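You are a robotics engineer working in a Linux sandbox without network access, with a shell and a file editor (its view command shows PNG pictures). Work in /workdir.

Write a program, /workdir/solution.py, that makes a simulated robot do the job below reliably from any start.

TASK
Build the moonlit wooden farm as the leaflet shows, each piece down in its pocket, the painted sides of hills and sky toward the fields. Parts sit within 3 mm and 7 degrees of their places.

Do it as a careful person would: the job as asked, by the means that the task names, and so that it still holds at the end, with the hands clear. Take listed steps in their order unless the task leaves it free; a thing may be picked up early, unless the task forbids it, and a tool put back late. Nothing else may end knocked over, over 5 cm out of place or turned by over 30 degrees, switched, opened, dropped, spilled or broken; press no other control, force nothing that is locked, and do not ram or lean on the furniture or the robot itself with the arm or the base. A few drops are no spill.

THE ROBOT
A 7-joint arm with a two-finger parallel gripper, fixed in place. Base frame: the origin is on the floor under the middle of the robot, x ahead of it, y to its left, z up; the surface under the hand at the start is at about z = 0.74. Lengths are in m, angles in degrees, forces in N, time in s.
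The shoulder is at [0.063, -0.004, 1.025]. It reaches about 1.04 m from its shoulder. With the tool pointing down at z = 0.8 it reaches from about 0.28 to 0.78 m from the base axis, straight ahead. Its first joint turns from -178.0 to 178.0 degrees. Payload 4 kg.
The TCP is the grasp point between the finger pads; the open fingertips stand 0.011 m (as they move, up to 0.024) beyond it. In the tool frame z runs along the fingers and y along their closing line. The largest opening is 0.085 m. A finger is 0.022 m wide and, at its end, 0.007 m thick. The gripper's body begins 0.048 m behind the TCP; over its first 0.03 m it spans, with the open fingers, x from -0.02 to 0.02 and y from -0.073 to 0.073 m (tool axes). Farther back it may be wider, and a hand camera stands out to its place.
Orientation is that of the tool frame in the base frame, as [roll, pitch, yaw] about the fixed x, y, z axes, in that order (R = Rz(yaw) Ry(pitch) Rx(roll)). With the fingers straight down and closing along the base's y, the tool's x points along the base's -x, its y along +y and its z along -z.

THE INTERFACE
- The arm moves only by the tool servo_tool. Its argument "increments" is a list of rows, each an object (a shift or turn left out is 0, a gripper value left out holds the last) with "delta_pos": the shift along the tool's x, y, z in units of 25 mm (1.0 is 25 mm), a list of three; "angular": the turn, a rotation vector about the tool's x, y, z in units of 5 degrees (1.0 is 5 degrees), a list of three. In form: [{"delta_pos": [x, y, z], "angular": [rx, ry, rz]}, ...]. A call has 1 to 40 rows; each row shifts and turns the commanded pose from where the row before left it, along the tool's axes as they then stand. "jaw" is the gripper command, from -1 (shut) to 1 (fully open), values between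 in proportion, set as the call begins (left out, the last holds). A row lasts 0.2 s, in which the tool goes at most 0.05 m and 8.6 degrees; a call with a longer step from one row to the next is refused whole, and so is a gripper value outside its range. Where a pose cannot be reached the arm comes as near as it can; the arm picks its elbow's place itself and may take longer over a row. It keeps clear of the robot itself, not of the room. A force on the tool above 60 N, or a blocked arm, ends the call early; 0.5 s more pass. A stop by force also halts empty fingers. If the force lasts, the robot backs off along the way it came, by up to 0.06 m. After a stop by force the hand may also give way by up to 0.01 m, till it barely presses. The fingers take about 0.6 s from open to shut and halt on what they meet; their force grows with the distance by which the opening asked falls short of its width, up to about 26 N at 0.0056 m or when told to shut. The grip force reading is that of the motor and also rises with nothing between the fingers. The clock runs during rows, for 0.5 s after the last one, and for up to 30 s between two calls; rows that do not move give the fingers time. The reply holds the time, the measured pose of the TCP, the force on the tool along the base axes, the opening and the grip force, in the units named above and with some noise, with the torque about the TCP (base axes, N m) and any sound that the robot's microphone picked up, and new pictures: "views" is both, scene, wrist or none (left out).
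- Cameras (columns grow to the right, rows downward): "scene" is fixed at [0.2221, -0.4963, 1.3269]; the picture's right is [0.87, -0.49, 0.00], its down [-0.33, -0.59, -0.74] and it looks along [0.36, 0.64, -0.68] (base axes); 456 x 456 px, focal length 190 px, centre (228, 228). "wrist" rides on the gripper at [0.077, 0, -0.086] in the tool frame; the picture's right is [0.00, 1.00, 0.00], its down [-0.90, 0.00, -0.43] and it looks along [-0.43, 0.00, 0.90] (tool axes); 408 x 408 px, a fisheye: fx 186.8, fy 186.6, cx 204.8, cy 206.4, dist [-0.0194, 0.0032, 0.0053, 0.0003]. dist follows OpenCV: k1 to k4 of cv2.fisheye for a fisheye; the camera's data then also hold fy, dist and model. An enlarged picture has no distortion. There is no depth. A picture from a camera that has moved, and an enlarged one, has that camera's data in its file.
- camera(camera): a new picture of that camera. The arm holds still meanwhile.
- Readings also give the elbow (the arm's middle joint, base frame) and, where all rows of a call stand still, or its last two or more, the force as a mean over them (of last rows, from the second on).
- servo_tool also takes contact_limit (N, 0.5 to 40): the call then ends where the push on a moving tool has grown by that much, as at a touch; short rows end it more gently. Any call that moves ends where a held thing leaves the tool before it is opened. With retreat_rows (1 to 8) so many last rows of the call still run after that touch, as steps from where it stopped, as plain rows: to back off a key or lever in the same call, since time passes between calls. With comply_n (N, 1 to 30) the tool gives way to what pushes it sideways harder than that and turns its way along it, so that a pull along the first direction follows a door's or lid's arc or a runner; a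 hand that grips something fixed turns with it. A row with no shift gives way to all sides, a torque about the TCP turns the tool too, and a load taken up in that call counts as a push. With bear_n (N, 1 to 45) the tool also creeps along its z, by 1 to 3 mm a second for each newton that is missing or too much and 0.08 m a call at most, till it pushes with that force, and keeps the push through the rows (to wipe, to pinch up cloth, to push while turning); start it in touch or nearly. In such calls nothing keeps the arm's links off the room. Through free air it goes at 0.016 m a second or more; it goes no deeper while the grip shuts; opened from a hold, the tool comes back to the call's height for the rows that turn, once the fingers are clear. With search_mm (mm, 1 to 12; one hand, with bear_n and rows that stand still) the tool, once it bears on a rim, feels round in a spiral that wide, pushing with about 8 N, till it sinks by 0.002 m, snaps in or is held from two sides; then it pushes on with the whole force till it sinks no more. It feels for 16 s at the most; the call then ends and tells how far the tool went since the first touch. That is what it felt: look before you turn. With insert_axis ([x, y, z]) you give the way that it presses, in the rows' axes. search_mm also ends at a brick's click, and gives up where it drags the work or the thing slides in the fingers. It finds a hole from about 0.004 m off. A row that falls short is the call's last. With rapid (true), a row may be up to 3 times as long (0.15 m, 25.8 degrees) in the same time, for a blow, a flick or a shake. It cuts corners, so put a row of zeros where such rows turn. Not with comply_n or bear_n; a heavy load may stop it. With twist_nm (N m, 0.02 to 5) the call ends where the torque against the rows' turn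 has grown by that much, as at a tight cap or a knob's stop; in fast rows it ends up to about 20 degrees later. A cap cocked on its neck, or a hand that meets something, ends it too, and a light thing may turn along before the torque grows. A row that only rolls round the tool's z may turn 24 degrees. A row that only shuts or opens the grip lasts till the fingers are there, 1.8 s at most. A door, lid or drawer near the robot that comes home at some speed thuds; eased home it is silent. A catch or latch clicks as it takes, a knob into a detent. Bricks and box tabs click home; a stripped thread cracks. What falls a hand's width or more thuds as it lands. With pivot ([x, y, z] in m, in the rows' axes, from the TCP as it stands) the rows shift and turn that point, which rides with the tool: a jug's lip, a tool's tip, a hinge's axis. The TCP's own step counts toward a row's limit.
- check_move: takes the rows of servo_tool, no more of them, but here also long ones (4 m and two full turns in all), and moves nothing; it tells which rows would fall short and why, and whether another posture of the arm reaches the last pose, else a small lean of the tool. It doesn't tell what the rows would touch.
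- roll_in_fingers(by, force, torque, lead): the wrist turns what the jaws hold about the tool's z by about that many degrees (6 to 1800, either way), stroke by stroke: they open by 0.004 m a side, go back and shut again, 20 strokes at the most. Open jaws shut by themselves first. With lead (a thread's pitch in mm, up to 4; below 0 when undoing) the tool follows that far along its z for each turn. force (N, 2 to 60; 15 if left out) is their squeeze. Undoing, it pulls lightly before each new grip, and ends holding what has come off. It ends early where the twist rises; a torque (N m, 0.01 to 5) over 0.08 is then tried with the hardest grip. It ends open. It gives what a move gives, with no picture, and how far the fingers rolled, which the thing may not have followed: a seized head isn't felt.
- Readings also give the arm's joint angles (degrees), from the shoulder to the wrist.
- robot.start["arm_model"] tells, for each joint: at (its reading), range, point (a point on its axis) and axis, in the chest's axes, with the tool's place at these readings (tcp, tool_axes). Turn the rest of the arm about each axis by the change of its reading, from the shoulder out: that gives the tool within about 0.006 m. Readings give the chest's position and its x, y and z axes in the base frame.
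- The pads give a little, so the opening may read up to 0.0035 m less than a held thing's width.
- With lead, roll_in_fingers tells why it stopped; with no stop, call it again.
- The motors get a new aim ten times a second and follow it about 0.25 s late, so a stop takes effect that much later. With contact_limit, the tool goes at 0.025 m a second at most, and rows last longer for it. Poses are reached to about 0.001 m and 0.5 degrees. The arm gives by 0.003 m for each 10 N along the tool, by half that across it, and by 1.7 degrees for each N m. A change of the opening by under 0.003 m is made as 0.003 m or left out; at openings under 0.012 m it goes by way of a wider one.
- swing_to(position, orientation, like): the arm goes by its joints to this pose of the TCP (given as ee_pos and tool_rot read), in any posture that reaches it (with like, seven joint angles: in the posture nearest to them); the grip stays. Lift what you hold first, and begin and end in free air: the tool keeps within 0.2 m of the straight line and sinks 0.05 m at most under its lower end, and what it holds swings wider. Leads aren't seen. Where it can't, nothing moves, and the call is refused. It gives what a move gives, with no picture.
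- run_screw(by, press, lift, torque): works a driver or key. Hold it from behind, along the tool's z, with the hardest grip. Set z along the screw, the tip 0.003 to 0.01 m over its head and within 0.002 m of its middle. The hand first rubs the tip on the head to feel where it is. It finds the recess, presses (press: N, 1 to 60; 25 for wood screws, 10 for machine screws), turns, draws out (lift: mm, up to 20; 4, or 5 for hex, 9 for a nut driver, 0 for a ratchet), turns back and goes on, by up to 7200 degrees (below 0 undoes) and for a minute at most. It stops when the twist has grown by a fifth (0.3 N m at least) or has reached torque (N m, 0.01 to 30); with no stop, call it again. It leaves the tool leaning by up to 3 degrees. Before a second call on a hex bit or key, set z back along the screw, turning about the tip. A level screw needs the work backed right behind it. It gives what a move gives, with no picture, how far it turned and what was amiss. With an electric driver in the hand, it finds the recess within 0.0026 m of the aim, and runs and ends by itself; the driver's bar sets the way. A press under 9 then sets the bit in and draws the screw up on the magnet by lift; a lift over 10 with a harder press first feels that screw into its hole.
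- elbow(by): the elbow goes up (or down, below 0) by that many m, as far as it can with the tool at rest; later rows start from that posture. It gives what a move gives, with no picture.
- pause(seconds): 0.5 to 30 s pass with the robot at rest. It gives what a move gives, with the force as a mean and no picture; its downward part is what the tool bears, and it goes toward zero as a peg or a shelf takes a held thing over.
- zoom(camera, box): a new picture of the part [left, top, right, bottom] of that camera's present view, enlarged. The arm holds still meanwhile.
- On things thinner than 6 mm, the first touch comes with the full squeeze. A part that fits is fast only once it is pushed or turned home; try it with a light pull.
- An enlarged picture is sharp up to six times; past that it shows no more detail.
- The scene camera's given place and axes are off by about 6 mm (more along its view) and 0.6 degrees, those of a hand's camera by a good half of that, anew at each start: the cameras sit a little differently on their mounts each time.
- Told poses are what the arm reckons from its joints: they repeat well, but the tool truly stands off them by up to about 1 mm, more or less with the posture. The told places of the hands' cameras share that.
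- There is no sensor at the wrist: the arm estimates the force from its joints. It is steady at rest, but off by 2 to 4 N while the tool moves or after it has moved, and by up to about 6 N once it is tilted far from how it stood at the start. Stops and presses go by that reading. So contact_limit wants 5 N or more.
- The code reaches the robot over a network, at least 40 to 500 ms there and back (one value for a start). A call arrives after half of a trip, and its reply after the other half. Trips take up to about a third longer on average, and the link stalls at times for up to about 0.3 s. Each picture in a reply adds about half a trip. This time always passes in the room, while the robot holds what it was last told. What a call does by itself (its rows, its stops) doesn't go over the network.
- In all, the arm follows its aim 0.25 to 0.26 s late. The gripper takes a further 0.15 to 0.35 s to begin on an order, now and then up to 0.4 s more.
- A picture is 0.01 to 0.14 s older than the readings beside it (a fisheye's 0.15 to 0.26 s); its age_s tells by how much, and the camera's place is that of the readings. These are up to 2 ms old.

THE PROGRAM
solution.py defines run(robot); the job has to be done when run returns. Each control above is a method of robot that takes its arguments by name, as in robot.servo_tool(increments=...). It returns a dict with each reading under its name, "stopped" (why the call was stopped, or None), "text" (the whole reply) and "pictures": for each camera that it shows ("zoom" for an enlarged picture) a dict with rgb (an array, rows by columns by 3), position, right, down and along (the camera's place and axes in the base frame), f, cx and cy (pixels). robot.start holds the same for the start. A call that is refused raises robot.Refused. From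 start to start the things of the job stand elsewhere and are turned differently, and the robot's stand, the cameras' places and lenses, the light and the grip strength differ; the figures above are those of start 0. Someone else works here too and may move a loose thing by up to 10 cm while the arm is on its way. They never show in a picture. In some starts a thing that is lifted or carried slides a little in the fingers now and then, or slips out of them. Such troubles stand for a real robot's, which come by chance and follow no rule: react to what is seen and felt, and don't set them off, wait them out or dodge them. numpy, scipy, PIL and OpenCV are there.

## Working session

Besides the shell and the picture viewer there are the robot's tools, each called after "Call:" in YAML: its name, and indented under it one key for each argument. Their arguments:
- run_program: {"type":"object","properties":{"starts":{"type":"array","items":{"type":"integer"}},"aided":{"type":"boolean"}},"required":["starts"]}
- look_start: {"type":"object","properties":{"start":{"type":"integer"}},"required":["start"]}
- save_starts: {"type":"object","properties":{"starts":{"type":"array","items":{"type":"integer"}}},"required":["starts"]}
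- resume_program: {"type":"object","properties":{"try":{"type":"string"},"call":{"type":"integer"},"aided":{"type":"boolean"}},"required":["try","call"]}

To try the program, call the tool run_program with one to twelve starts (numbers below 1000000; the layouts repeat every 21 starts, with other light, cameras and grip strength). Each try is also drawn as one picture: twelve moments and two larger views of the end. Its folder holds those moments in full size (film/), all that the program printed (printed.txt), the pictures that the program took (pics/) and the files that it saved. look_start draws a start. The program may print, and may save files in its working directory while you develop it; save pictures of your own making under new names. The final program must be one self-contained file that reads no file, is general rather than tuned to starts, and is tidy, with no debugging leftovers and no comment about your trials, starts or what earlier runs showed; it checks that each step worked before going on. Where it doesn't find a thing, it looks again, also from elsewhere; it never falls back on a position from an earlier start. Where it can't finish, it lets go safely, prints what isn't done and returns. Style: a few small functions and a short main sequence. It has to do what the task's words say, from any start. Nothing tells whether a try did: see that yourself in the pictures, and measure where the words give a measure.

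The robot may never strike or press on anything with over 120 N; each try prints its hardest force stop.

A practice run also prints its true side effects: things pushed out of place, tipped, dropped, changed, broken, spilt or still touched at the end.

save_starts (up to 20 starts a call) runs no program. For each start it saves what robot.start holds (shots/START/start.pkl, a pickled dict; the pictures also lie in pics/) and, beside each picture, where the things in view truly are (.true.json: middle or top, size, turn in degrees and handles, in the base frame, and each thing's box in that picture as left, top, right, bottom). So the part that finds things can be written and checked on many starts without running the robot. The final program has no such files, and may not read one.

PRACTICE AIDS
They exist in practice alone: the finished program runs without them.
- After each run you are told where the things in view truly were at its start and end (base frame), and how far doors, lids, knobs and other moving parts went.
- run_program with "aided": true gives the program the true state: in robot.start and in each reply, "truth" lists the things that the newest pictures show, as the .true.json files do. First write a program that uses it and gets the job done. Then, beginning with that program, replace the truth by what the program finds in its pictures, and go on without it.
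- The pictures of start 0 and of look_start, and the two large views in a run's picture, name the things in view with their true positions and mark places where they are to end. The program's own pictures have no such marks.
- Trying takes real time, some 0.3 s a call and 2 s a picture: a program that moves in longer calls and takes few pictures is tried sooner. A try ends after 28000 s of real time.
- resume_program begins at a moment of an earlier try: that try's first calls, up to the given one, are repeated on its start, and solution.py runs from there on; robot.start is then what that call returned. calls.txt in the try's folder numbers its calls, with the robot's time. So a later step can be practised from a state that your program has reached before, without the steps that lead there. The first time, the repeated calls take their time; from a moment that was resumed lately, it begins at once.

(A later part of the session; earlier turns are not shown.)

```bash
cd /workdir; cat src/80_job.py
```

```text
# ---------------------------------------------------------------- building

# Where a piece is tried, in turn, around the place at which its pocket is seen.
PECKS = np.vstack([np.zeros((2, 3)), ring(0.9, 0, 4), ring(1.7, 0, 5)]) * MM

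# The sidesteps, in the board's frame, by which a route may keep within the arm's reach.
DETOURS = 0.07 * np.array([-Y, Y, X, -2 * Y, 2 * Y, 2 * X, -3 * Y, 3 * Y])

# How a piece may sit in the fingers: as gripped, slid along them, turned in them; and in its pocket: home, or not.
IN_POCKET = [((0.4, 0.4, 0.4, 0.3, 0.3, 1), (3, 1.5, 1), 0), ((2, 2, 3, 8, 8, 3), (14, 8, 5, 3, 1.5, 1), 0)]
IN_HAND = [((0.3, 0.5, 0.3, 0.3, 0.3, 0.2), (3, 1.5, 1), 0),
           ((0.1, 0.5, 5, 0.3, 0.3, 0.2), (10, 6, 3, 1.5, 1), 0.045),
           ((4, 0.5, 4, 0.5, 6, 0.3), (12, 8, 5, 3, 1.5, 1), 0.14)]


class Builder:
    def __init__(self, robot):
        self.arm = Arm(robot)
        self.eye = Eye(self.arm)
        self.scene = explore(self.arm, self.eye)
        self.held = self.grasp = self.origin = None
        self.standpoints = itertools.cycle([shift(0.03, 0.08), shift(-0.06, -0.08), shift()])
        keep("board", "", self.scene.board, [])  # DEV

    # moving about

    def headroom(self, relief, tool, gap):
        """How far the hand, the span of its fingers and what it holds are above the things around, at this pose."""
        points = [hand_points(round(gap, 3)), np.linspace(-gap / 2 * Y, gap / 2 * Y, 15) + fingertips(0) * Z]
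        if self.held:
            points.append(apply(inverse(self.grasp), self.held.shape.cloud))
        return relief.room(apply(tool, np.vstack(points)), 4)

    def above(self, tool, gap=None):
        """The lowest pose straight above, at which the hand is clear of everything."""
        room = self.headroom(self.scene.relief(self.held), tool, gap or self.arm.gap)
        return shift(z=max(0, 0.015 - room)) @ tool

    def route(self, relief, start, end, gap):
        """The corners of an arch between two poses that is no higher than what is in the way demands."""
        first, last = (frame(pose[:3, :3], (*pose[:2, 3], 0)) for pose in (start, end))
        way = [first] + self.arm.way(first, last, 10 * MM, ease=1)
        clearance = 0.02 if self.held else 0.012
        heights = maximum_filter1d([clearance - self.headroom(relief, pose, gap) for pose in way], 5)
        heights[[0, -1]] = np.maximum(heights[[0, -1]], (start[2, 3], end[2, 3]))
        return [shift(z=heights[index]) @ way[index] for index in arch(heights)]

    def find_route(self, target, gap):
        """The direct route to the target or, if that leaves the arm's reach, one by a place beside either end."""
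        arm, relief = self.arm, self.scene.relief(self.held)

        def in_reach(route):
            corners = [pose for pose in route if min(apart(pose, arm.aim)[0], apart(pose, target)[0]) > 5 * MM]
            stretches = [arm.stretch(pose) for leg in zip(route, route[1:]) for pose in arm.way(*leg, 0.03, ease=1)]
            return min(stretches) > min(LEAST_STRETCH, arm.stretch(arm.aim)) - 5 * MM and arm.reaches(*corners)

        direct = self.route(relief, arm.aim, target, gap)
        if in_reach(direct):
            return direct
        for aside, pose in itertools.product(DETOURS @ self.scene.board[:3, :3].T, (arm.aim, target)):
            detour = self.route(relief, arm.aim, shift(*aside) @ pose, gap)
            detour += self.route(relief, detour[-1], target, gap)
            if in_reach(detour):
                note("  DETOUR", aside)  # DEV
                return detour
        return direct

    def go(self, target, gap=None, rest=3):
        """Goes to the target over whatever is in the way; tells whether the arm got there."""
        arm = self.arm
        for _ in range(2):
            first, *corners = self.find_route(target, max(gap or 0, arm.gap))
            if first[2, 3] > arm.aim[2, 3] + 2 * MM:
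                arm.travel(first, pace=25 * MM)
            if corners[-1][2, 3] > target[2, 3]:
                corners.append(target)
            arm.travel(*corners, rest=rest, gap=gap)
            if np.linalg.norm((arm.aim - target)[:2, 3]) < 15 * MM and arm.aim[2, 3] < target[2, 3] + 15 * MM:
                return True
        return False

    def turn_hand(self, twist):
        """Makes a large twist of the empty hand in the free air over the fields."""
        arm = self.arm
        if arm.needs_swing(twist):
            self.go(arm.pose_at(np.r_[apply(self.scene.board, (-0.05, 0, 0.21)), 0, 0, 0, arm.twist(arm.aim)]), rest=0)
            arm.twist_to(twist)

    # looking

    def look_around(self):
        """Surveys the table again, from elsewhere, for the pieces that aren't where they were, loose or seated."""
        scene = self.scene
        self.turn_hand(0)
        self.go(self.eye.vantage(apply(scene.board, (-0.1, 0, 0)), 0.4 * Z), 0.085, rest=0)
        views = survey(self.arm, self.eye, scene.board @ next(self.standpoints))
        scene.search_lost(views)
        note("  shows", *[likeness(p.shape, p.pose, showing(views, p.shape, p.pose), scene.ground) for k, p in scene.seated.items() if scene.uppermost(k)])  # DEV
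        for place in filter(scene.uppermost, reversed(STEPS)):
            piece = scene.seated[place]
            try:
                if place in TOP_HEAVY or scene.misses(views, piece):
                    self.check_seat(piece, piece.pose)
            except Failed:
                note("  FAILED review", place)  # DEV
                scene.undo(place)
        scene.search_moved(views)

    def close_ups(self, piece):
        ends = (-0.09, 0.09) if piece.shape.long else [0]
        radius = min(piece.shape.radius + 0.025, 0.085)
        return [self.eye.zoom(apply(piece.pose, piece.shape.middle + end * Y), radius) for end in ends]

    def viewpoints(self, piece, twist):
        """Poses within reach from which nothing hides the piece."""
        arm, others, peak = self.arm, self.scene.relief(piece), np.r_[piece.middle[:2], piece.top]
        outward = apply(turn(Z, arm.bearing(peak)), -Y)
        for aside in ((0, 0.08), (0, -0.08), (-0.08, 0), (0.06, 0), (0, 0)):
            for lean, height in ((0, 0.16), (20, 0.16), (-15, 0.16), (35, 0.16), (-15, 0.23)):
                tool = arm.pose_at(np.r_[peak + height * Z, lean * outward, twist])
                tool = self.above(shift(*(tool[:2, :2] @ aside)) @ tool @ shift(*-self.eye.place[:3, 3]), 0.07)
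                sight = np.linspace(peak, (tool @ self.eye.place)[:3, 3], 60)
                if others.room(sight, 2) > 0 and arm.reaches(tool):
                    yield tool
                    break
        yield self.eye.vantage(peak, 0.35 * Z, twist)

    def look_at(self, piece, twist, sides):
        """Close-ups of a piece from so many sides."""
        self.turn_hand(twist)
        views = []
        for tool in itertools.islice(self.viewpoints(piece, twist), sides):
            self.go(tool, 0.07)
            views += self.close_ups(piece)
        return views

    def inspect(self, piece, twist):
        """Finds a piece anew in close-ups, and returns them."""
        before, views = piece.pose, self.look_at(piece, twist, 3 if piece.shape.small else 2)
        score, piece.pose = fit_resting(piece.shape, piece.pose, views, self.scene.ground, 0.01)
        keep("inspect", piece.name, piece.pose, views)  # DEV
        if piece.shape.small or score < 0.6:
            self.scene.search(views, piece, 0.85, before)
        if piece.pose is None:
            raise Failed(f"the {piece.name} is not where it was")
        if piece is self.scene.sky:
            self.scene.face_sky(views)
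        note("  inspect", score, piece.score, vec(inverse(self.scene.board) @ piece.pose)[:3], "tilt", round(angle(Z, piece.pose[:3, 2])), "moved", np.linalg.norm(apply(before, piece.shape.middle) - piece.middle) * 1000)  # DEV
        return views

    def check_grasp(self):
        """Measures how the piece sits in the fingers; tells whether that could be made out."""
        piece, tool, ground = self.held, self.arm.pose, self.scene.ground
        piece.pose = tool @ inverse(self.grasp)
        views = self.close_ups(piece)
        finds = fit_cases(piece.shape, piece.pose, views, ground, IN_HAND, tool @ shift(z=0.018))
        before = piece.pose  # DEV
        score, piece.pose = likeliest(finds[:1] + [find for find in finds if find[1][2, 3] < piece.pose[2, 3] + 1.5 * MM])
        note("  inhand", *[f[0] for f in finds], ["", "SLID", "FREE"][[f[1] is piece.pose for f in finds].index(True)], "foot", tool[:3, :3].T @ (piece.pose - before)[:3, 3] * 1000, "rot", vec(inverse(tool) @ piece.pose @ inverse(before) @ tool)[3:], "gap", self.arm.gap * 1000); keep("held0", piece.name, before, views); keep("held", piece.name, piece.pose, views)  # DEV
        self.grasp = inverse(piece.pose) @ tool
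        return score > 0.2

    def fit_pockets(self, plank, empty, point, radius=0.07):
        """The pose of the board or the rack by the rims of the empty pockets around a point, or None."""
        view = self.eye.zoom(point, radius)
        view.hidden += cv2.dilate(view.silhouette([solid for piece in self.scene.pieces for solid in piece.solids()]), np.ones((5, 5)))
        pose, _, share = fit_board([view], plank, self.eye.mount, (4, 2, 1, 1), (1, 1, 1e-5, 1e-5, 1e-5, 0.1), FIXED, empty)
        note("  board", share, vec(inverse(plank) @ pose)[[0, 1, 2, 5]].round(2).tolist()); keep("plank", "", pose, [view])  # DEV
        return pose if share > (0.4 if apart(plank, pose)[0] < 1.5 * MM else 0.6) else None

    def check_board(self, point):
        """Measures where the board is, and looks for it from higher up if it has been moved."""
        scene, empty = self.scene, self.scene.empty_pockets()
        board = self.fit_pockets(scene.board, empty, point)
        if board is None:
            back = self.arm.aim
            self.go(self.eye.vantage(scene.board[:3, 3], 0.36 * Z, self.arm.twist(back)))
            self.held.pose = self.arm.pose @ inverse(self.grasp)
            for guess in (scene.board, match_board(self.eye.zoom(scene.board[:3, 3], 0.25), empty)):
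                board = self.fit_pockets(guess, empty, guess[:3, 3], 0.15) if board is None else board
        if board is None and len(empty) > 2:
            raise Failed("the board is not in sight")
        scene.move_board(scene.board if board is None else board)

    def check_place(self, place, twin):
        """Holds the piece beside its place and measures both; returns the pose in which it will sit."""
        scene, arm, shape = self.scene, self.arm, self.held.shape
        seat = scene.seat(place)
        home = seat @ twin @ self.grasp
        ahead = unit(home[:3, 0] * (1, 1, 0))
        asides = np.outer((0.025, -0.025, 0.017, -0.015), seat[:3, 0]) if shape.folds == 1 else np.outer((-0.045, -0.02, 0), ahead)
        tools = [self.above(shift(*aside + (shape.sink + 0.012) * Z) @ home) for aside in asides]
        self.go(min(tools, key=lambda tool: (not arm.reaches(tool), tool[2, 3] > home[2, 3] + 0.11)))
        if not self.check_grasp():
            raise Failed(f"the {self.held.name} has turned in the fingers")
        point = seat[:3, 3] + min(shape.size[1] / 2, 0.08) * ahead
        if place == "rack":
            rack = self.fit_pockets(scene.rack, ["sky"], point)
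            scene.rack = scene.rack if rack is None else rack
        else:
            self.check_board(point)
        if place in STACKED:
            base = scene.seated[STACKED[place][0]]
            views = self.close_ups(base)
            views[0].hidden += views[0].silhouette(self.held.solids())
            before = base.pose  # DEV
            base.pose = fit_piece(base.shape, base.pose, views, scene.ground, (0.5, 0.5, 0.05, 0.3, 0.3, 1), (3, 2, 1, 1))
            note("  base", likeness(base.shape, base.pose, views, scene.ground), vec(inverse(before) @ base.pose)); keep("base", base.name, base.pose, views)  # DEV
        return scene.seat(place) @ twin

    def check_seat(self, piece, seat, views=()):
        """Looks from several sides whether a piece sits home."""
        piece.pose = seat
        for sides in (1 if views else 2, 3):
            views = [*views, *self.look_at(piece, self.arm.twist(self.arm.aim), sides)]
            finds = fit_cases(piece.shape, seat, views, self.scene.relief(piece), IN_POCKET, seat)
            score, pose = likeliest(finds)
            note("  seat", finds[0][0], finds[1][0], (apply(inverse(seat) @ finds[1][1], piece.shape.middle) - piece.shape.middle) * 1000, vec(inverse(seat) @ finds[1][1])[3:]); keep("seat", piece.name, pose, views)  # DEV
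            off = (apply(inverse(seat) @ pose, piece.shape.middle) - piece.shape.middle) / MM
            if score > 0.3 and np.abs(off).max() < 4.3 and off[2] < 2.4 and angle(pose[:3, 2], seat[:3, 2]) < 6:
                return
        if score < 0.5:
            self.scene.search(views[-4:], piece, 0.85, pose)
        if score >= 0.5 or piece.pose is None:
            piece.pose = pose
        raise Failed(f"the {piece.name} does not sit home")

    # handling

    def pick(self, piece, plan, views):
        """Takes a last look at the piece from just above it, and grips it."""
        arm, gap, ground = self.arm, plan.width + PICK_ROOM, self.scene.ground
        self.turn_hand(arm.twist(piece.pose @ plan.grasp))
        rise = piece.top - apply(piece.pose @ plan.grasp, hand_points(gap))[:, 2].min()
        if not self.go(self.above(shift(z=rise + 0.025) @ piece.pose @ plan.grasp, gap), gap):
            raise Failed(f"the {piece.name} is out of reach")
        last = self.close_ups(piece)
        before = piece.pose  # DEV
        piece.pose = fit_piece(piece.shape, piece.pose, views + last, ground, (5, 5, 0.3, 0.01, 0.01, 3), (3, 1.5, 1))
        score = likeness(piece.shape, piece.pose, last, ground)
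        keep("hover", piece.name, piece.pose, last)  # DEV
        if score < 0.25:
            raise Failed(f"the {piece.name} has moved")
        tool = piece.pose @ plan.grasp
        upward = unit(Z - tool[2, 1] * tool[:3, 1]) * (rise + 0.006)
        arm.travel(shift(*upward) @ tool, pace=10 * MM)
        if apart(arm.pose, arm.aim)[0] > 1.2 * MM:
            arm.travel(shift(*(arm.aim - arm.pose)[:3, 3]) @ arm.aim)
        for _ in range(2):
            arm.press((tool - arm.pose)[2, 3] * upward / upward[2], 10)
            if (arm.pose - tool)[2, 3] < 1.5 * MM:
                break
        if (arm.pose - tool)[2, 3] > 3 * MM or apart(arm.pose, tool)[0] > 5 * MM:
            note("  met", vec(inverse(tool) @ arm.pose), arm.state["wrist_force"])  # DEV
            raise Failed(f"the fingers met something beside the {piece.name}")
        arm.grip(0)
        note("  grip", score, apart(before, piece.pose)[0] * 1000, "gap", arm.gap * 1000, plan.width * 1000, vec(inverse(tool) @ arm.pose))  # DEV
        if abs(arm.gap - plan.width) > 4 * MM:
            arm.grip(max(gap, arm.gap + RELEASE_ROOM))
            raise Failed(f"the fingers missed the {piece.name}")
        off = inverse(tool) @ arm.pose
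        self.held, self.origin = piece, piece.pose
        self.grasp = plan.grasp @ shift(off[0, 3], 0, off[2, 3]) @ turn(Y, np.degrees(off[0, 2]))
        arm.travel(shift(z=0.02) @ arm.aim, pace=6 * MM)

    def lead_with_corner(self, seat, depth):
        """Sets a corner of a long panel into the slot, slides it to the slot's end and levels the panel about it."""
        arm, outward = self.arm, np.sign(self.grasp[1, 0]) * Y
        corner, axis = outward * self.held.shape.size[1] / 2, np.cross(Z, outward)
        tilted = seat @ shift(*(depth + 0.003) * Z - 0.004 * outward) @ about(corner, turn(axis, 2.5))
        arm.settle(tilted @ self.grasp, apply(inverse(self.grasp), corner))
        arm.press(-(depth + 0.001) * Z, 10)
        arm.press(0.0065 * seat[:3, :3] @ outward, 7)
        arm.move(arm.aim @ inverse(self.grasp) @ about(corner, turn(axis, -2.5)) @ self.grasp, pace=1.5 * MM, contact_limit=10)

    def lower(self, seat, depth, tries):
        """Lowers the held piece over this depth into a pose; tells whether it got far enough down to be let go."""
        arm, home = self.arm, seat @ self.grasp
        if not self.go(self.above(shift(z=depth + 0.008) @ home), rest=0):
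            raise Failed(f"the place of the {self.held.name} is out of reach")
        if self.held.shape.long and depth > 4 * MM:
            self.lead_with_corner(seat, depth)
        else:
            arm.settle(shift(z=depth + 0.003) @ home, inverse(self.grasp)[:3, 3])
        first = home[:3, :3].T @ (arm.pose @ inverse(self.grasp) - seat)[:3, 3] * 1000  # DEV
        arm.press((home[2, 3] - 0.003 - arm.aim[2, 3]) * Z, 10)
        enough = max(2.7 * MM, depth - 3 * MM if tries else 0)
        note("  down", "n", arm.attempts, first, home[:3, :3].T @ (arm.pose @ inverse(self.grasp) - seat)[:3, 3] * 1000, arm.state["wrist_force"], "j3", arm.state["joint angles"][2], "MISS" * int(arm.pose[2, 3] - home[2, 3] > enough))  # DEV
        if arm.gap < 4 * MM:
            raise Failed(f"the {self.held.name} has slipped out")
        return arm.pose[2, 3] - home[2, 3] < enough

    def release(self):
        """Lets the piece come to rest between the fingers, opens them as wide as there is room for, and draws them up."""
        arm, piece, relief = self.arm, self.held, self.scene.relief(self.held)
        piece.pose, self.held = arm.pose @ inverse(self.grasp), None
        narrow, *wider = np.clip(arm.gap + np.array([RELEASE_ROOM, 0.011, 0.024]), 0.013, 0.085).round(4)
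        if not piece.shape.small:
            arm.move(rest=9, gap=narrow)
        arm.grip(max([narrow] + [gap for gap in wider if relief.room(apply(arm.pose, hand_points(gap)), 4) > -MM]))
        arm.travel(shift(z=max(0.02, piece.top + 0.054 - arm.pose[2, 3])) @ arm.aim, pace=10 * MM, rest=3)

    def insert(self, place, twin):
        """Puts the held piece into its place; where it lands on the rim, it is lifted and tried anew."""
        piece = self.held
        most = len(PECKS) if not piece.shape.small else 6 if self.origin[2, 2] > 0.99 else 4
        for tries, peck in enumerate(PECKS[:most]):
            seat = self.check_place(place, twin)
            if self.lower(shift(*peck) @ seat, RACK_DEPTH if place == "rack" else piece.shape.sink, tries):
                self.release()
                return self.check_seat(piece, seat, self.close_ups(piece))
        raise Failed(f"the {piece.name} does not go in")

    def put_down(self, target):
        depth = max(0, self.scene.ground.at(target[:3, 3]) - apply(target, self.held.shape.points)[:, 2].min())
        for tries, peck in enumerate(PECKS[:1 if depth < 4 * MM else None]):
            self.go(self.above(target @ self.grasp))
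            self.check_grasp()
            if self.lower(shift(*peck) @ target, depth, tries):
                break
        self.release()

    def push(self, start, way):
        """Lowers the shut fingers beside a piece and pushes it along."""
        arm = self.arm
        self.turn_hand(arm.twist(start))
        if self.go(self.above(shift(z=0.025) @ start), 0.0):
            arm.press((start - arm.aim)[:3, 3], 10)
            arm.press(way, 22)
            arm.travel(shift(z=0.04) @ arm.aim, pace=10 * MM)

    # choosing what to do

    def free_spots(self, piece):
        """Level places on the mat with the most room around them."""
        level = self.scene.mat[:, 2].max()
        room = self.scene.relief(piece).clearings(level - MM, level + MM)
        for _ in range(2):
            cell = np.array(np.unravel_index(room.argmax(), room.shape))
            cv2.circle(room, cell[::-1].tolist(), 50, 0, -1)
            yield shift(*(cell - Relief.CELLS // 2) * Relief.CELL, level)

    def plan_aside(self, piece, place):
        """A move to a free spot: upright if possible, else lying so that it can be stood up next."""
        shape, relief, spots = piece.shape, self.scene.relief(piece), list(self.free_spots(piece))

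        def targets(rest):
            rest = rest @ shift(*-shape.middle)
            rest = shift(z=-apply(rest, shape.points)[:, 2].min()) @ rest
            return [spot @ turn(Z, yaw) @ rest for spot in spots for yaw in range(0, 360, 30)]

        def move(pose, targets):
            twins = shape.twins if shape.folds else shape.twins[:1]
            return plan_move(self.arm, relief, shape, pose, [target @ twin for target in targets for twin in twins], 55)

        def stand_up(pose):
            if not shape.small:
                return move(pose, [self.scene.seat(place)])
            plans = (move(pose, targets(turn(Y, tilt))) for tilt in shape.self_righting)
            return next((plan for plan in plans if plan and plan.cost < 260), None)

        def lay_down(rest):
            pairs = [(move(piece.pose, [target]), stand_up(target)) for target in targets(rest)]
            return min(filter(all, pairs), key=lambda pair: pair[0].cost + 2 * pair[1].cost, default=[None])[0]

        detours = filter(None, map(lay_down, shape.rests[1:]))
        return stand_up(piece.pose) or next(detours, None) or move(piece.pose, targets(shape.rests[0]))

    def plan_into(self, piece, place):
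        targets = [self.scene.seat(place) @ twin for twin in piece.shape.twins]
        return plan_move(self.arm, self.scene.relief(piece), piece.shape, piece.pose, targets, 20 if piece.shape.small else 55)

    def plan_push(self, piece):
        """The tool's pose behind a piece that is too hemmed in to be gripped, and its way toward more room; or None."""
        relief, cloud = self.scene.relief(piece), apply(piece.pose, piece.shape.cloud)
        room = np.sqrt(relief.clearings(0, cloud[:, 2].min() + 4 * MM))
        directions = sorted(ring(1, 0, 16), key=lambda ahead: -room[tuple(relief.cells(cloud + 0.018 * ahead).T)].sum())
        for ahead, side in itertools.product(directions[:8], (90, 270, 0, 180)):
            behind = piece.middle + (((cloud - piece.middle) @ ahead).min() - 0.016) * ahead
            tool = shift(*behind) @ turn(Z, np.degrees(np.arctan2(ahead[1], ahead[0])) + side) @ DOWN
            swept = np.vstack([apply(tool, hand_points(0)) + length * ahead for length in (0, 0.018, 0.036)])
            tool = shift(z=1.5 * MM - relief.room(swept, 1)) @ tool
            if tool[2, 3] - fingertips(0) < piece.top - 3 * MM and self.arm.reaches(tool, shift(z=0.05) @ tool):
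                return tool, 0.036 * ahead
        return None

    def behind_sky(self, piece):
        x, y, _ = apply(inverse(self.scene.seat("rack")), piece.middle)
        return piece.shape.small and -0.05 < x < 0.13 and abs(y) < 0.2

    def sky_aside(self):
        """Whether the sky has yet to be set upright in its rack again."""
        scene = self.scene
        return scene.sky in scene.loose() and scene.sky.pose is not None and (scene.on_board(scene.sky) or scene.sky.tilt > 4)

    def has_room(self, piece, place):
        scene, seat = self.scene, self.scene.seat(place)
        relief = scene.relief(piece, *{scene.sky} & {*scene.loose()})
        return plan_move(self.arm, relief, piece.shape, shift(z=0.05) @ seat, [seat], 20) is not None

    def bring(self, piece, place, twist=0.0):
        """Moves a piece into a place, or else does something that makes this possible; tells whether it is there."""
        views = self.inspect(piece, twist)
        plan = self.plan_into(piece, place)
        if plan:
            note("  plan", plan.cost, vec(plan.grasp)[:3], "pitch", angle(-Z, plan.grasp[:3, 2]), "twist", round(self.arm.twist(piece.pose @ plan.grasp)), round(self.arm.twist(plan.target @ plan.grasp)))  # DEV
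            self.pick(piece, plan, views)
            self.insert(place, inverse(self.scene.seat(place)) @ plan.target)
            return True
        if not self.has_room(piece, place):
            raise Failed(f"something is in the way of the {piece.name}")
        plan = self.plan_aside(piece, place)
        if plan:
            note("  plan ASIDE", plan.cost, vec(plan.grasp)[:3], "pitch", angle(-Z, plan.grasp[:3, 2]), "tilt", angle(Z, plan.target[:3, 2]))  # DEV
            self.pick(piece, plan, views)
            self.put_down(plan.target)
        elif self.behind_sky(piece) and not self.scene.on_board(self.scene.sky):
            note("  SKY ASIDE")  # DEV
            self.bring(self.scene.sky, "olive hill")
        elif piece.shape.small and (push := self.plan_push(piece)):
            note("  PUSH", push[1] * 1000)  # DEV
            self.push(*push)
        else:
            raise Failed(f"the {piece.name} can't be reached")
        return False

    def advance(self, place):
        """One try at filling a place."""
        scene, pieces = self.scene, [piece for piece in self.scene.loose() if piece.name == kind(place)]
        if any(piece.pose is None for piece in pieces + [scene.sky]):
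            self.look_around()
        plans = {piece: self.plan_into(piece, place) for piece in pieces if piece.pose is not None}
        if not plans:
            raise Failed(f"the {kind(place)} is not in sight")
        piece = min(plans, key=lambda piece: (not scene.on_board(piece), plans[piece].cost if plans[piece] else 1000 + piece.tilt))
        if piece is not scene.sky and self.sky_aside() and not self.behind_sky(piece):
            note("  SKY BACK")  # DEV
            self.bring(scene.sky, "rack")
        elif self.bring(piece, place, self.arm.twist(piece.pose @ plans[piece].grasp) if plans[piece] else 0):
            scene.seated[place] = piece

    def recover(self):
        """Gets the hand empty after a step that failed: sets a small piece down on the mat, any other where it was."""
        piece, arm = self.held, self.arm
        if piece and arm.gap > 4 * MM:
            targets = [self.origin]
            if piece.shape.small and (arm.pose @ inverse(self.grasp))[2, 2] > 0.99:
                targets += [frame((arm.pose @ inverse(self.grasp))[:3, :3], spot[:3, 3]) for spot in self.free_spots(piece)]
            with contextlib.suppress(Failed):
                self.put_down(max(targets[::-1], key=lambda target: arm.reaches(target @ self.grasp)))
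        if self.held:
            arm.grip(arm.gap + 0.015)
            piece.pose, self.held = None, None

    def fill(self, place):
        """Tries to fill a place until it is filled, or the same thing keeps going wrong."""
        troubles = Counter()
        for _ in range(12):
            if place in self.scene.seated or place in STACKED and STACKED[place][0] not in self.scene.seated:
                return
            if len(LOG) > 480: return  # DEV
            note("STEP", place)  # DEV
            try:
                self.advance(place)
            except (Failed, self.arm.robot.Refused) as trouble:
                note("  FAILED", trouble)  # DEV
                self.recover()
                troubles[str(trouble)] += 1
                if troubles[str(trouble)] > 3:
                    return

    def build(self, places):
        """Fills these places in turn, and again those that a look around shows not to be filled."""
        for _ in range(3):
            for place in places:
                self.fill(place)
            self.look_around()
            if all(place in self.scene.seated for place in places):
                return

    def withdraw(self):
        self.go(self.eye.vantage(apply(self.scene.board, (-0.1, 0, 0)), 0.35 * Z, self.arm.twist(self.arm.aim)), rest=2)
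        self.eye.zoom(self.scene.board[:3, 3], 0.15)  # DEV


def run(robot):
    seated = {}
    try:
        builder = Builder(robot)
        seated = builder.scene.seated
        builder.build(FARMYARD)
        builder.build(STEPS)
        builder.withdraw()
    except (Failed, robot.Refused) as trouble:
        print("Stopped:", trouble)
    missing = [place for place in STEPS if place not in seated]
    print("Not done: " + ", ".join(missing) if missing else "The farm is built.")
```

```bash
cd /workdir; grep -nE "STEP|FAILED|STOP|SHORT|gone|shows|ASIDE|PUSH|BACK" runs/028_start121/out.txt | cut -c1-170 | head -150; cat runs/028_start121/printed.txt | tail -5
```

```text
4:  102 v18  STEP green tile
6:  124 v21    SKY ASIDE
18:  242 v37  STEP green tile
20:  264 v40    plan ASIDE 94.81 [ 0.   2.6 30.5] pitch 30.00 tilt 0.00
21:  275 v41    FAILED the green tile has moved
22:  275 v41  STEP green tile
24:  287 v44    plan ASIDE 94.22 [ 0.   2.6 30.5] pitch 30.00 tilt 0.00
25:  298 v45    FAILED the green tile has moved
26:  298 v45  STEP green tile
28:  309 v48    plan ASIDE 94.78 [ 0.   2.6 30.5] pitch 30.00 tilt 0.00
29:  319 v49    FAILED the green tile has moved
30:  319 v49  STEP green tile
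32:  331 v52    plan ASIDE 94.68 [ 0.   2.6 30.5] pitch 30.00 tilt 0.00
33:  341 v53    FAILED the green tile has moved
34:  341 v53  STEP red tile
35:  341 v53    SKY BACK
44:  407 v66  STEP red tile
55:  479 v76  STEP olive tile
63:  532 v84  STEP farmhouse
71:  587 v92  STEP barn
74:  608 v96    SHORT 3.12 0.29 [-65.9, 67.6, -0.6, 37.9, 0.5, 74.2, -41.0]
75:  611 v96    SHORT 3.31 0.29 [-65.9, 67.7, -0.5, 38.1, 0.4, 73.9, -40.9]
77:  611 v96    FAILED the fingers met something beside the barn
78:  611 v96  STEP barn
86:  662 v104 STEP pumpkin
94:  718 v112 STEP silo
102:  767 v120 STEP dome
111:  816 v129 STEP farmhouse roof
132:  923 v147 STEP barn roof
152: 1017 v163   FAILED the barn roof does not go in
155: 1045 v164 STEP barn roof
159: 1082 v168   STOP stopped in row 8: the held thing left the tool; the commanded pose is now the measured one [-0.7, -0.1, -3.1] []
160: 1082 v168   SHORT 279.00 1.48 [-59.7, 38.7, 9.6, 89.6, -7.6, 52.1, -64.9]
161: 1082 v168   FAILED stopped in row 8: the held thing left the tool; the commanded pose is now the measured one
162: 1084 v168 STEP barn roof
163: 1109 v172   STOP None [0.2, 0.1, -1.4] []
164: 1109 v172   SHORT 16.03 0.52 [-18.4, 61.9, -7.5, 2.4, 7.3, 100.3, -0.2]
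165: 1119 v176   shows 0.82 0.76 0.76 0.72 0.66 0.69
167: 1130 v179   plan ASIDE 23.65 [-9.9  0.   1.7] pitch 130.00 tilt 122.00
168: 1151 v180   FAILED the barn roof has moved
169: 1151 v180 STEP barn roof
171: 1168 v183   plan ASIDE 23.48 [-9.9  0.   1.7] pitch 130.00 tilt 122.00
172: 1190 v184   FAILED the barn roof has moved
173: 1190 v184 STEP barn roof
175: 1206 v187   plan ASIDE 23.48 [-9.9  0.   1.7] pitch 130.00 tilt 122.00
176: 1227 v188   FAILED the barn roof has moved
177: 1227 v188 STEP barn roof
179: 1244 v191   plan ASIDE 23.45 [-9.9  0.   1.7] pitch 130.00 tilt 122.00
180: 1266 v192   FAILED the barn roof has moved
181: 1266 v192 STEP left tree
192: 1334 v202 STEP middle tree
212: 1446 v218 STEP right tree
220: 1501 v226 STEP chimney
233: 1602 v246   shows 0.51 0.45 0.46 0.63 0.48 0.54 0.52 0.37 0.44
234: 1602 v246 STEP green tile
236: 1615 v249   SKY ASIDE
255: 1791 v277   FAILED the sky does not sit home
256: 1791 v277 STEP green tile
258: 1813 v280   plan ASIDE 77.51 [ 0.   7.8 27.5] pitch 30.00 tilt 0.00
262: 1860 v282 STEP green tile
263: 1860 v282   SKY BACK
267: 1882 v288   FAILED the sky has moved
268: 1882 v288 STEP green tile
269: 1882 v288   SKY BACK
282: 1997 v310   FAILED the sky does not sit home
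283: 1997 v310 STEP green tile
284: 1997 v310   SKY BACK
295: 2103 v322   SHORT 3.04 0.51 [-26.4, 64.8, -5.4, 15.7, 4.7, 99.5, 69.6]
297: 2106 v326 STEP green tile
305: 2166 v334 STEP barn roof
307: 2182 v337   plan ASIDE 30.47 [-9.9  0.   1.7] pitch 130.00 tilt 122.00
308: 2204 v338   FAILED the barn roof has moved
309: 2204 v338 STEP barn roof
311: 2222 v341   plan ASIDE 30.46 [-9.9  0.   1.7] pitch 130.00 tilt 122.00
312: 2245 v342   FAILED the barn roof has moved
313: 2245 v342 STEP barn roof
315: 2262 v345   plan ASIDE 30.48 [-9.9  0.   1.7] pitch 130.00 tilt 122.00
316: 2285 v346   FAILED the barn roof has moved
317: 2285 v346 STEP barn roof
319: 2302 v349   plan ASIDE 30.47 [-9.9  0.   1.7] pitch 130.00 tilt 122.00
320: 2325 v350   FAILED the barn roof has moved
321: 2362 v358   shows 0.20 0.20 0.45 0.31 0.36 0.27 0.33 0.33 0.26 0.16
325: 2381 v364 STEP barn roof
327: 2392 v367   plan ASIDE 30.72 [-9.9  0.   1.7] pitch 130.00 tilt 122.00
328: 2415 v368   FAILED the barn roof has moved
329: 2415 v368 STEP barn roof
331: 2432 v371   plan ASIDE 30.46 [-9.9  0.   1.7] pitch 130.00 tilt 122.00
332: 2453 v372   FAILED the barn roof has moved
333: 2453 v372 STEP barn roof
335: 2471 v375   plan ASIDE 30.45 [-9.9  0.   1.7] pitch 130.00 tilt 122.00
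336: 2493 v376   FAILED the barn roof has moved
337: 2493 v376 STEP barn roof
339: 2510 v379   plan ASIDE 30.46 [-9.9  0.   1.7] pitch 130.00 tilt 122.00
340: 2532 v380   FAILED the barn roof has moved
341: 2559 v384   STOP None [-3.2, -3.4, 1.9] []
342: 2559 v384   SHORT 14.28 0.45 [-18.2, 62.0, -9.2, 1.7, 9.3, 101.1, -0.1]
343: 2569 v388   shows 0.21 0.28 0.32 0.30 0.31 0.26 0.36 0.30 0.35 0.16
346: 2582 v392 STEP barn roof
348: 2593 v395   plan ASIDE 30.71 [-9.9  0.   1.7] pitch 130.00 tilt 122.00
349: 2616 v396   FAILED the barn roof has moved
350: 2616 v396 STEP barn roof
352: 2633 v399   plan ASIDE 30.47 [-9.9  0.   1.7] pitch 130.00 tilt 122.00
353: 2656 v400   FAILED the barn roof has moved
354: 2656 v400 STEP barn roof
356: 2674 v403   plan ASIDE 30.46 [-9.9  0.   1.7] pitch 130.00 tilt 122.00
357: 2696 v404   FAILED the barn roof has moved
358: 2696 v404 STEP barn roof
360: 2713 v407   plan ASIDE 30.46 [-9.9  0.   1.7] pitch 130.00 tilt 122.00
361: 2734 v408   FAILED the barn roof has moved
362: 2734 v408 STEP wide hill
372: 2790 v418 STEP narrow hill
380: 2839 v425 STEP olive hill
388: 2903 v438 STEP moon
396: 2958 v445 STEP sky
405: 3060 v466   shows 0.03 0.02 0.15 0.13 0.08 0.09 0.14 0.07 0.16 0.04 0.32 0.36 0.32 0.09 0.25
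410: 3092 v482   FAILED review olive hill
413: 3109 v487   FAILED review chimney
416: 3129 v492   FAILED review right tree
419: 3146 v497   FAILED review middle tree
422: 3164 v502   FAILED review left tree
424: 3172 v503   SHORT 2.68 2.51 [-48.1, 52.4, 6.2, 20.6, 5.9, 117.2, -135.3]
426: 3172 v504   FAILED review farmhouse roof
429: 3190 v509   FAILED review dome
430: 3194 v509   STOP None [1.8, -0.7, -0.9] []
431: 3194 v509   SHORT 5.45 1.17 [-36.5, 52.0, 6.7, 22.7, 2.5, 117.1, -147.6]
433: 3196 v510   SHORT 3.59 1.48 [-37.1, 52.3, 6.9, 21.9, 2.0, 118.0, -149.4]
436: 3196 v511   FAILED review silo
439: 3218 v516   FAILED review pumpkin
442: 3238 v521   FAILED review barn
443: 3242 v521   STOP None [1.7, -0.6, -1.2] []
444: 3242 v521   SHORT 31.70 3.86 [-50.3, 57.1, 10.2, 17.1, -4.5, 117.7, -157.9]
445: 3243 v521   STOP None [2.0, -2.4, -1.4] []
446: 3243 v521   SHORT 28.60 3.59 [-51.2, 56.9, 6.2, 17.5, -1.2, 117.5, -158.8]
448: 3245 v522   STOP None [2.3, -1.0, 0.1] []
449: 3245 v522   SHORT 23.34 3.94 [-51.4, 56.4, 6.7, 18.0, -0.9, 117.5, -159.2]
450: 3246 v522   STOP None [-0.2, -1.9, -1.0] []
451: 3246 v522   SHORT 21.53 3.56 [-51.6, 56.3, 6.7, 18.0, -1.0, 117.6, -159.5]
454: 3246 v523   FAILED review farmhouse
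458: 3276 v530   FAILED review red tile
461: 3294 v535   FAILED review green tile
463: 3294 v535   gone sky 5.59
464: 3294 v535   gone moon 5.52
466: 3294 v535   gone farmhouse 0.00
468: 3294 v535   gone farmhouse roof 0.00
469: 3294 v535   gone tree 5.20
470: 3294 v535   gone tree 7.30
471: 3294 v535   gone tree 6.87
473: 3294 v535   gone silo 0.00
474: 3294 v535   gone barn 8.22
475: 3294 v535   gone green tile 8.56
Not done: green tile, red tile, olive tile, farmhouse, barn, pumpkin, silo, dome, farmhouse roof, barn roof, left tree, middle tree, right tree, chimney, narrow hill, olive hill, moon, sky
```

```bash
cd /workdir; cat src/47_scene.py src/70_setup.py
```

```text
# ---------------------------------------------------------------- what stands where

def kind(place):
    return "tree" if place.endswith("tree") else place


class Piece:
    def __init__(self, name):
        self.name, self.shape, self.pose = name, SHAPES[name], None

    def solids(self):
        return [] if self.pose is None else [apply(self.pose, corners) for _, corners in self.shape.solids]

    @property
    def middle(self):
        return apply(self.pose, self.shape.middle)

    @property
    def top(self):
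        return apply(self.pose, self.shape.points)[:, 2].max()

    @property
    def tilt(self):
        return angle(Z, self.pose[:3, 2])

    def resolve(self, upward):
        """Picks one of the poses that look alike: a round piece's y axis level, a plain block's top end that way."""
        if self.shape.folds == 0 and self.pose[2, 2] < 0.999:
            self.pose = self.pose @ turn(Z, np.degrees(np.arctan2(-self.pose[2, 1], -self.pose[2, 0])))
        if self.name == "chimney" and self.pose[:3, 2] @ (2 * Z + unit(upward)) < 0:
            self.pose = self.pose @ about(self.shape.middle, turn(X, 180))


class Scene:
    """The board, its surroundings and the pieces, as far as they have been seen.

    The rack's frame has the sky's slot where the board's frame has it; that slot is the place called "rack".
    """

    def __init__(self, board, views):
        self.board, self.mat, self.leaflet = board, find_mat(views, board), find_leaflet(views, board)
        self.pieces = [Piece(name) for name in sorted([*SHAPES, "tree", "tree"], key=lambda name: -SHAPES[name].radius)]
        self.sky, self.rack, self.seated = self.pieces[0], None, {}
        front = apply(inverse(board), self.mat)[:, 0].min() / MM - 40
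        self.table = apply(board, box((front, front + 650), (-600, 600), (-29, 20)))
        self.move_board(board)
        self.search(views, self.sky)
        if self.sky.pose is None:
            raise Failed("the sky is not in sight")
        x, y, _ = apply(inverse(board), self.sky.middle)
        self.rack = board @ shift(x - POCKETS["sky"][0] * MM, y, RACK_TOP - BOARD_TOP)
        self.sky.pose = None
        self.move_board(board)

    def move_board(self, board):
        """Notes where the board is now, with all that sits in it."""
        for piece in self.seated.values():
            piece.pose = board @ inverse(self.board) @ piece.pose
        self.board = board
        self.ground = Relief([self.mat, apply(board, BOARD)] + ([] if self.rack is None else [apply(self.rack, RACK)]))

    def empty_pockets(self):
        return [place for place in POCKETS if place not in self.seated]

    def loose(self):
        return [piece for piece in self.pieces if piece not in self.seated.values()]

    def uppermost(self, place):
        """Whether a piece sits in this place with no other on it."""
        return place in self.seated and all(STACKED[upper][0] != place for upper in STACKED if upper in self.seated)

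    def undo(self, place):
        """Takes a place for empty again, and with a top-heavy piece those that stand close behind it."""
        for undone in TOP_HEAVY[TOP_HEAVY.index(place):] if place in TOP_HEAVY else [place]:
            self.seated.pop(undone, None)

    def on_board(self, piece):
        return piece.pose is not None and (np.abs(apply(inverse(self.board), piece.middle)) < BOARD.max(0))[:2].all()

    def seat(self, place):
        """The pose in which a piece sits home in that place."""
        if place in STACKED:
            return self.seated[STACKED[place][0]].pose @ shift(z=STACKED[place][1] * MM)
        if place == "rack":
            return self.rack @ shift(POCKETS["sky"][0] * MM, 0, -RACK_DEPTH)
        x, y, *size = POCKETS[place]
        return self.board @ shift(x * MM, y * MM, -SHAPES[kind(place)].sink) @ turn(Z, sum(size[2:]))

    def relief(self, *without):
        solids = [solid for piece in self.pieces if piece not in without for solid in piece.solids()]
        return Relief([self.leaflet] + solids, self.ground)

    def search(self, views, piece, enough=0.7, before=None, least=0.35):
        """Looks for a piece in the views; one that lies is taken to have fallen outward, unless it was seen before."""
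        known = [self.leaflet] + [solid for other in self.pieces if other is not piece for solid in other.solids()]
        taken = [cv2.dilate(view.silhouette(known), np.ones((5, 5))) + 1 - view.silhouette([self.table]) for view in views]
        finds = [find_piece(piece.shape, views, taken, self.ground, enough)]
        if before is not None:
            score, pose = fit_resting(piece.shape, before, views, self.ground, 10)
            finds.append((score - 0.1, pose))
        finds += fit_astride(piece.shape, likeliest(finds)[1], views, self.ground)
        score, pose = likeliest(finds)
        piece.pose = pose if score > least else None
        if score > least:
            piece.resolve(piece.middle - self.board[:3, 3] if before is None else before[:3, 2])
            if piece is self.sky:
                self.face_sky(views)
        piece.score = score; keep('find', piece.name, pose, views)  # DEV
        if score < 0.55: note('  find', piece.name, score, None if pose is None else (vec(inverse(self.board) @ pose)[:3], round(angle(Z, pose[:3, 2]))))  # DEV

    def face_sky(self, views):
        """Takes the side with the stars for the sky's front or, where none show, the side toward the fields."""
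        sides = (self.sky.pose, self.sky.pose @ turn(Z, 180))
        note("  stars", *[stars(pose, views) for pose in sides])  # DEV
        self.sky.pose = max(sides, key=lambda pose: stars(pose, views) + 25 * pose[:3, 0] @ self.board[:3, 0])

    def search_lost(self, views):
        for piece in self.pieces:
            if piece.pose is None:
                self.search(views, piece)

    def misses(self, views, piece):
        """Whether the views fail to show a piece where it was."""
        return likeness(piece.shape, piece.pose, showing(views, piece.shape, piece.pose), self.ground) < 0.25

    def search_moved(self, views):
        """Looks for the loose pieces that no longer show where they were."""
        for piece in self.loose():
            before = piece.pose
            if before is not None and self.misses(views, piece):
                self.search(views, piece, least=0.5)
                piece.pose = before if piece.pose is None else piece.pose
                note("  gone", piece.name, apart(before, piece.pose)[0] * 1000)  # DEV


# ---------------------------------------------------------------- getting to know the table

SURVEY = [(-0.1, -0.33), (-0.1, -0.11), (-0.1, 0.11), (-0.1, 0.33), (0.15, 0.33), (0.15, 0.11), (0.13, -0.11), (0.13, -0.33)]
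FIXED = [1e-5] * 6


def fly(arm, target):
    """Goes to a pose through free air, twisting the hand first, and comes to rest."""
    arm.twist_to(arm.twist(target))
    arm.travel(target, rest=3)


def find_board(arm, eye):
    fly(arm, frame(arm.aim[:3, :3], (*arm.aim[:2, 3], TABLE_Z + 0.34)))
    for reach, bearing in itertools.product((0.47, 0.58), (-20, 30, -60, 70)):
        fly(arm, eye.vantage(apply(turn(Z, bearing), (reach, 0, TABLE_Z)), 0.45 * Z))
        view = eye.zoom(match_board(eye.wide())[:3, 3], 0.15)
        board, _, share = fit_board([view], match_board(view), eye.mount, (5, 4, 2), (10, 10, 10, 1, 1, 3), FIXED)
        if share > 0.7:
            return board
    raise Failed("the board is not in sight")


def calibrate(arm, eye, board):
    """Finds how the camera truly sits, from tilted, shifted and turned views of the board; returns the board's pose."""
    centre, views = board[:3, 3], []
    tilted = [eye.vantage(centre, board[:3, :3] @ offset) for offset in ((0, 0.13, 0.2), (0.12, 0, 0.2), (0, -0.13, 0.2))]
    level = [arm.pose_at(np.r_[apply(board, (0, y, z)), 0, 0, 0, twist])
             for y, z, twist in ((-0.13, 0.2, 0), (0.13, 0.2, 0), (0, 0.2, 0), (0, 0.1, 110), (0, 0.1, -110), (0, 0.1, 0))]
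    fly(arm, shift(z=0.12) @ level[2])
    for index, pose in enumerate(tilted + level):
        fly(arm, pose)
        views.append(eye.zoom(centre, 0.1) if index < 6 else eye.zoom(centre + 0.02 * pose[:3, 0], 0.06))
    for some, reaches in ((views[:6], (5, 4, 3)), (views, (4, 3, 2, 1, 1))):
        board, eye.mount, share = fit_board(some, board, eye.mount, reaches, (10, 10, 2, 0.1, 0.1, 2), (4, 4, 4, 0.5, 0.5, 0.5))
    note("CAL", share, vec(eye.mount), vec(board))  # DEV
    if share < 0.7:
        raise Failed("the camera could not be calibrated")
    fly(arm, shift(z=0.12) @ level[2])
    return shift(*board[:3, 3]) @ turn(Z, np.degrees(np.arctan2(board[1, 0], board[0, 0])))


def survey(arm, eye, board):
    """Views from high above the table around the board."""
    views = []
    for x, y in SURVEY:
        fly(arm, eye.vantage(apply(board, (x, y, -0.02)), 0.42 * Z))
        views.append(eye.zoom(apply(board, (x, y, -0.02)), 0.22))
    return views


def explore(arm, eye):
    """Finds the board, sets the camera's mount and colours, and finds the pieces."""
    board = arm.board = calibrate(arm, eye, find_board(arm, eye))
    views = survey(arm, eye, board)
    eye.gain = colour_gain(views, board)
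    for view in views:
        view.balance(eye.gain)
    scene = Scene(board, views)
    scene.search_lost(views)
    return scene
```

```bash
cd /workdir; sed -n '1,24p;132,170p' runs/028_start121/out.txt | cut -c1-200; ls runs/028_start121 runs/028_start121/film
```

```text
   69 v10  CAL 0.87 [ 3.5  0.   1.8 -0.2  0.3 -0.3] [ 402.8 -414.2  767.    -0.1   -0.3  -45.3]
  102 v18    stars 0 12
  102 v18    stars 14 0
  102 v18  STEP green tile
  124 v21    inspect 0.90 0.88 [155.5 192.9 -22.8] tilt 20 moved 0.62
  124 v21    SKY ASIDE
  162 v25    stars 359 0
  162 v25    inspect 0.68 0.86 [117.  281.1 -17.7] tilt 0 moved 1.64
  162 v25    plan 10.29 [ -0.    0.  139.5] pitch 0.00 twist 70 95
  182 v27    grip 0.80 1.42 gap 9.20 9.00 [-0.  -0.7 -0.1  0.5  0.1  0. ]
  189 v29    inhand 0.59 0.41 0.62 FREE foot [5.9 0.5 3.5] rot [0.8 1.9 0.1] gap 8.80
  189 v30    board 1.00 [0.57, 5.7, 0.0, 0.02]
  211 v30    down n 5 [ 2.5  1.6 -6.8] [ 2.   2.2 -6.8] [0.5, -2.9, -0.8] j3 -6.60 MISS
  214 v32    inhand 0.83 0.75 0.73  foot [ 1.5  0.2 -0.3] rot [ 0.1  0.5 -0.2] gap 8.80
  214 v33    board 0.99 [-0.02, 0.05, 0.0, 0.01]
  232 v33    down n 0 [-0.9 -0.5 -1.8] [-1.4 -0.8  1. ] [1.8, -0.8, 1.3] j3 -6.80 
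  242 v37    seat 0.87 0.89 [ 0.3 -0.7 -1. ] [ 0.3  0.4 -0. ]
  242 v37  STEP green tile
  264 v40    inspect 0.89 0.86 [154.9 187.  -22.5] tilt 21 moved 0.25
  264 v40    plan ASIDE 94.81 [ 0.   2.6 30.5] pitch 30.00 tilt 0.00
  275 v41    FAILED the green tile has moved
  275 v41  STEP green tile
  287 v44    inspect 0.88 0.85 [154.8 187.  -22.6] tilt 22 moved 0.20
  287 v44    plan ASIDE 94.22 [ 0.   2.6 30.5] pitch 30.00 tilt 0.00
  923 v147 STEP barn roof
  933 v150   inspect 0.83 0.80 [-191.1 -124.9  -22.3] tilt 16 moved 4.30
  933 v150   plan 67.67 [ 0.  -1.8 25.8] pitch 5.00 twist 56 84
  946 v151   grip 0.68 0.37 gap 32.30 32.00 [-1.1  0.2  0.6 -0.  -0.2  0.1]
  953 v152   inhand 0.72 0.56 0.63  foot [-1.1  2.9 -0.7] rot [ 0.1 -0.  -0. ] gap 32.30
  953 v153   board 0.68 [-0.66, -0.68, -0.0, -0.02]
  953 v154   base 0.50 [ 0.3 -0.2 -0.   0.   0.1  0. ]
  968 v154   down n 6 [-0.6 -0.4 -6.7] [ 0.1  0.4 -4.8] [-0.1, -2.0, -1.3] j3 -18.20 MISS
  972 v155   inhand 0.80 0.76 0.66  foot [-0.3 -0.  -0.2] rot [ 0.1  0.1 -0.1] gap 32.30
  972 v156   board 0.66 [0.1, 0.0, -0.0, 0.02]
  972 v157   base 0.52 [-0.1 -0.3 -0.   0.  -0.   0. ]
  985 v157   down n 3 [-0.8  0.1 -7.9] [-0.2  1.5 -4.8] [0.5, -2.2, 0.3] j3 -17.90 MISS
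  989 v158   inhand 0.79 0.75 0.66  foot [-0.2  0.  -0.1] rot [ 0.2  0.1 -0.1] gap 32.00
  989 v159   board 0.67 [0.1, 0.0, -0.0, -0.04]
  989 v160   base 0.53 [-0.4 -0.3 -0.   0.  -0.1 -0. ]
 1004 v160   down n 6 [-0.4 -0.  -7.6] [-1.   1.1 -4.9] [0.2, -0.4, 2.0] j3 -17.10 MISS
 1008 v161   inhand 0.81 0.76 0.67  foot [0.1 0.1 0.1] rot [ 0.1  0.1 -0. ] gap 32.00
 1008 v162   board 0.67 [-0.18, -0.0, -0.0, 0.03]
 1008 v163   base 0.55 [-0.2 -0.5 -0.   0.  -0.  -0. ]
 1017 v163   down n 0 [-0.8  0.2 -6.8] [-0.3  1.3 -4.8] [0.2, -1.6, -0.1] j3 -16.30 MISS
 1017 v163   FAILED the barn roof does not go in
 1024 v164   inhand 0.87 0.81 0.73  foot [ 0.2 -0.4  0.2] rot [0.1 0.2 0. ] gap 32.00
 1041 v164   down n 7 [ 0.4  0.9 -3.8] [ 0.4  0.2 -0.5] [0.3, -0.9, 0.0] j3 -16.00 
 1045 v164 STEP barn roof
 1067 v167   inspect 0.87 0.88 [ -84.1 -310.4  -19.7] tilt 0 moved 6.72
 1067 v167   plan 36.57 [-0.   0.  25.9] pitch 0.00 twist -52 -96
 1078 v168   grip 0.84 0.16 gap 32.00 32.00 [ 0.   0.6 -1.4 -0.  -0.1  0.1]
 1082 v168   STOP stopped in row 8: the held thing left the tool; the commanded pose is now the measured one [-0.7, -0.1, -3.1] []
 1082 v168   SHORT 279.00 1.48 [-59.7, 38.7, 9.6, 89.6, -7.6, 52.1, -64.9]
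 1082 v168   FAILED stopped in row 8: the held thing left the tool; the commanded pose is now the measured one
 1084 v168 STEP barn roof
 1109 v172   STOP None [0.2, 0.1, -1.4] []
 1109 v172   SHORT 16.03 0.52 [-18.4, 61.9, -7.5, 2.4, 7.3, 100.3, -0.2]
 1119 v176   shows 0.82 0.76 0.76 0.72 0.66 0.69
 1130 v179   inspect 0.83 0.83 [ -25.5 -199.8    1.1] tilt 150 moved 0.35
 1130 v179   plan ASIDE 23.65 [-9.9  0.   1.7] pitch 130.00 tilt 122.00
 1151 v180   FAILED the barn roof has moved
 1151 v180 STEP barn roof
 1168 v183   inspect 0.86 0.82 [ -25.4 -200.     1.1] tilt 150 moved 0.32
runs/028_start121:
calls.txt
film
film.png
log.pkl
out.txt
pics
printed.txt
solution.py

runs/028_start121/film:
00_0s.png
01_67s.png
02_195s.png
03_302s.png
04_471s.png
05_893s.png
06_1105s.png
07_1513s.png
08_1866s.png
09_2296s.png
10_3135s.png
11_3413s.png
```

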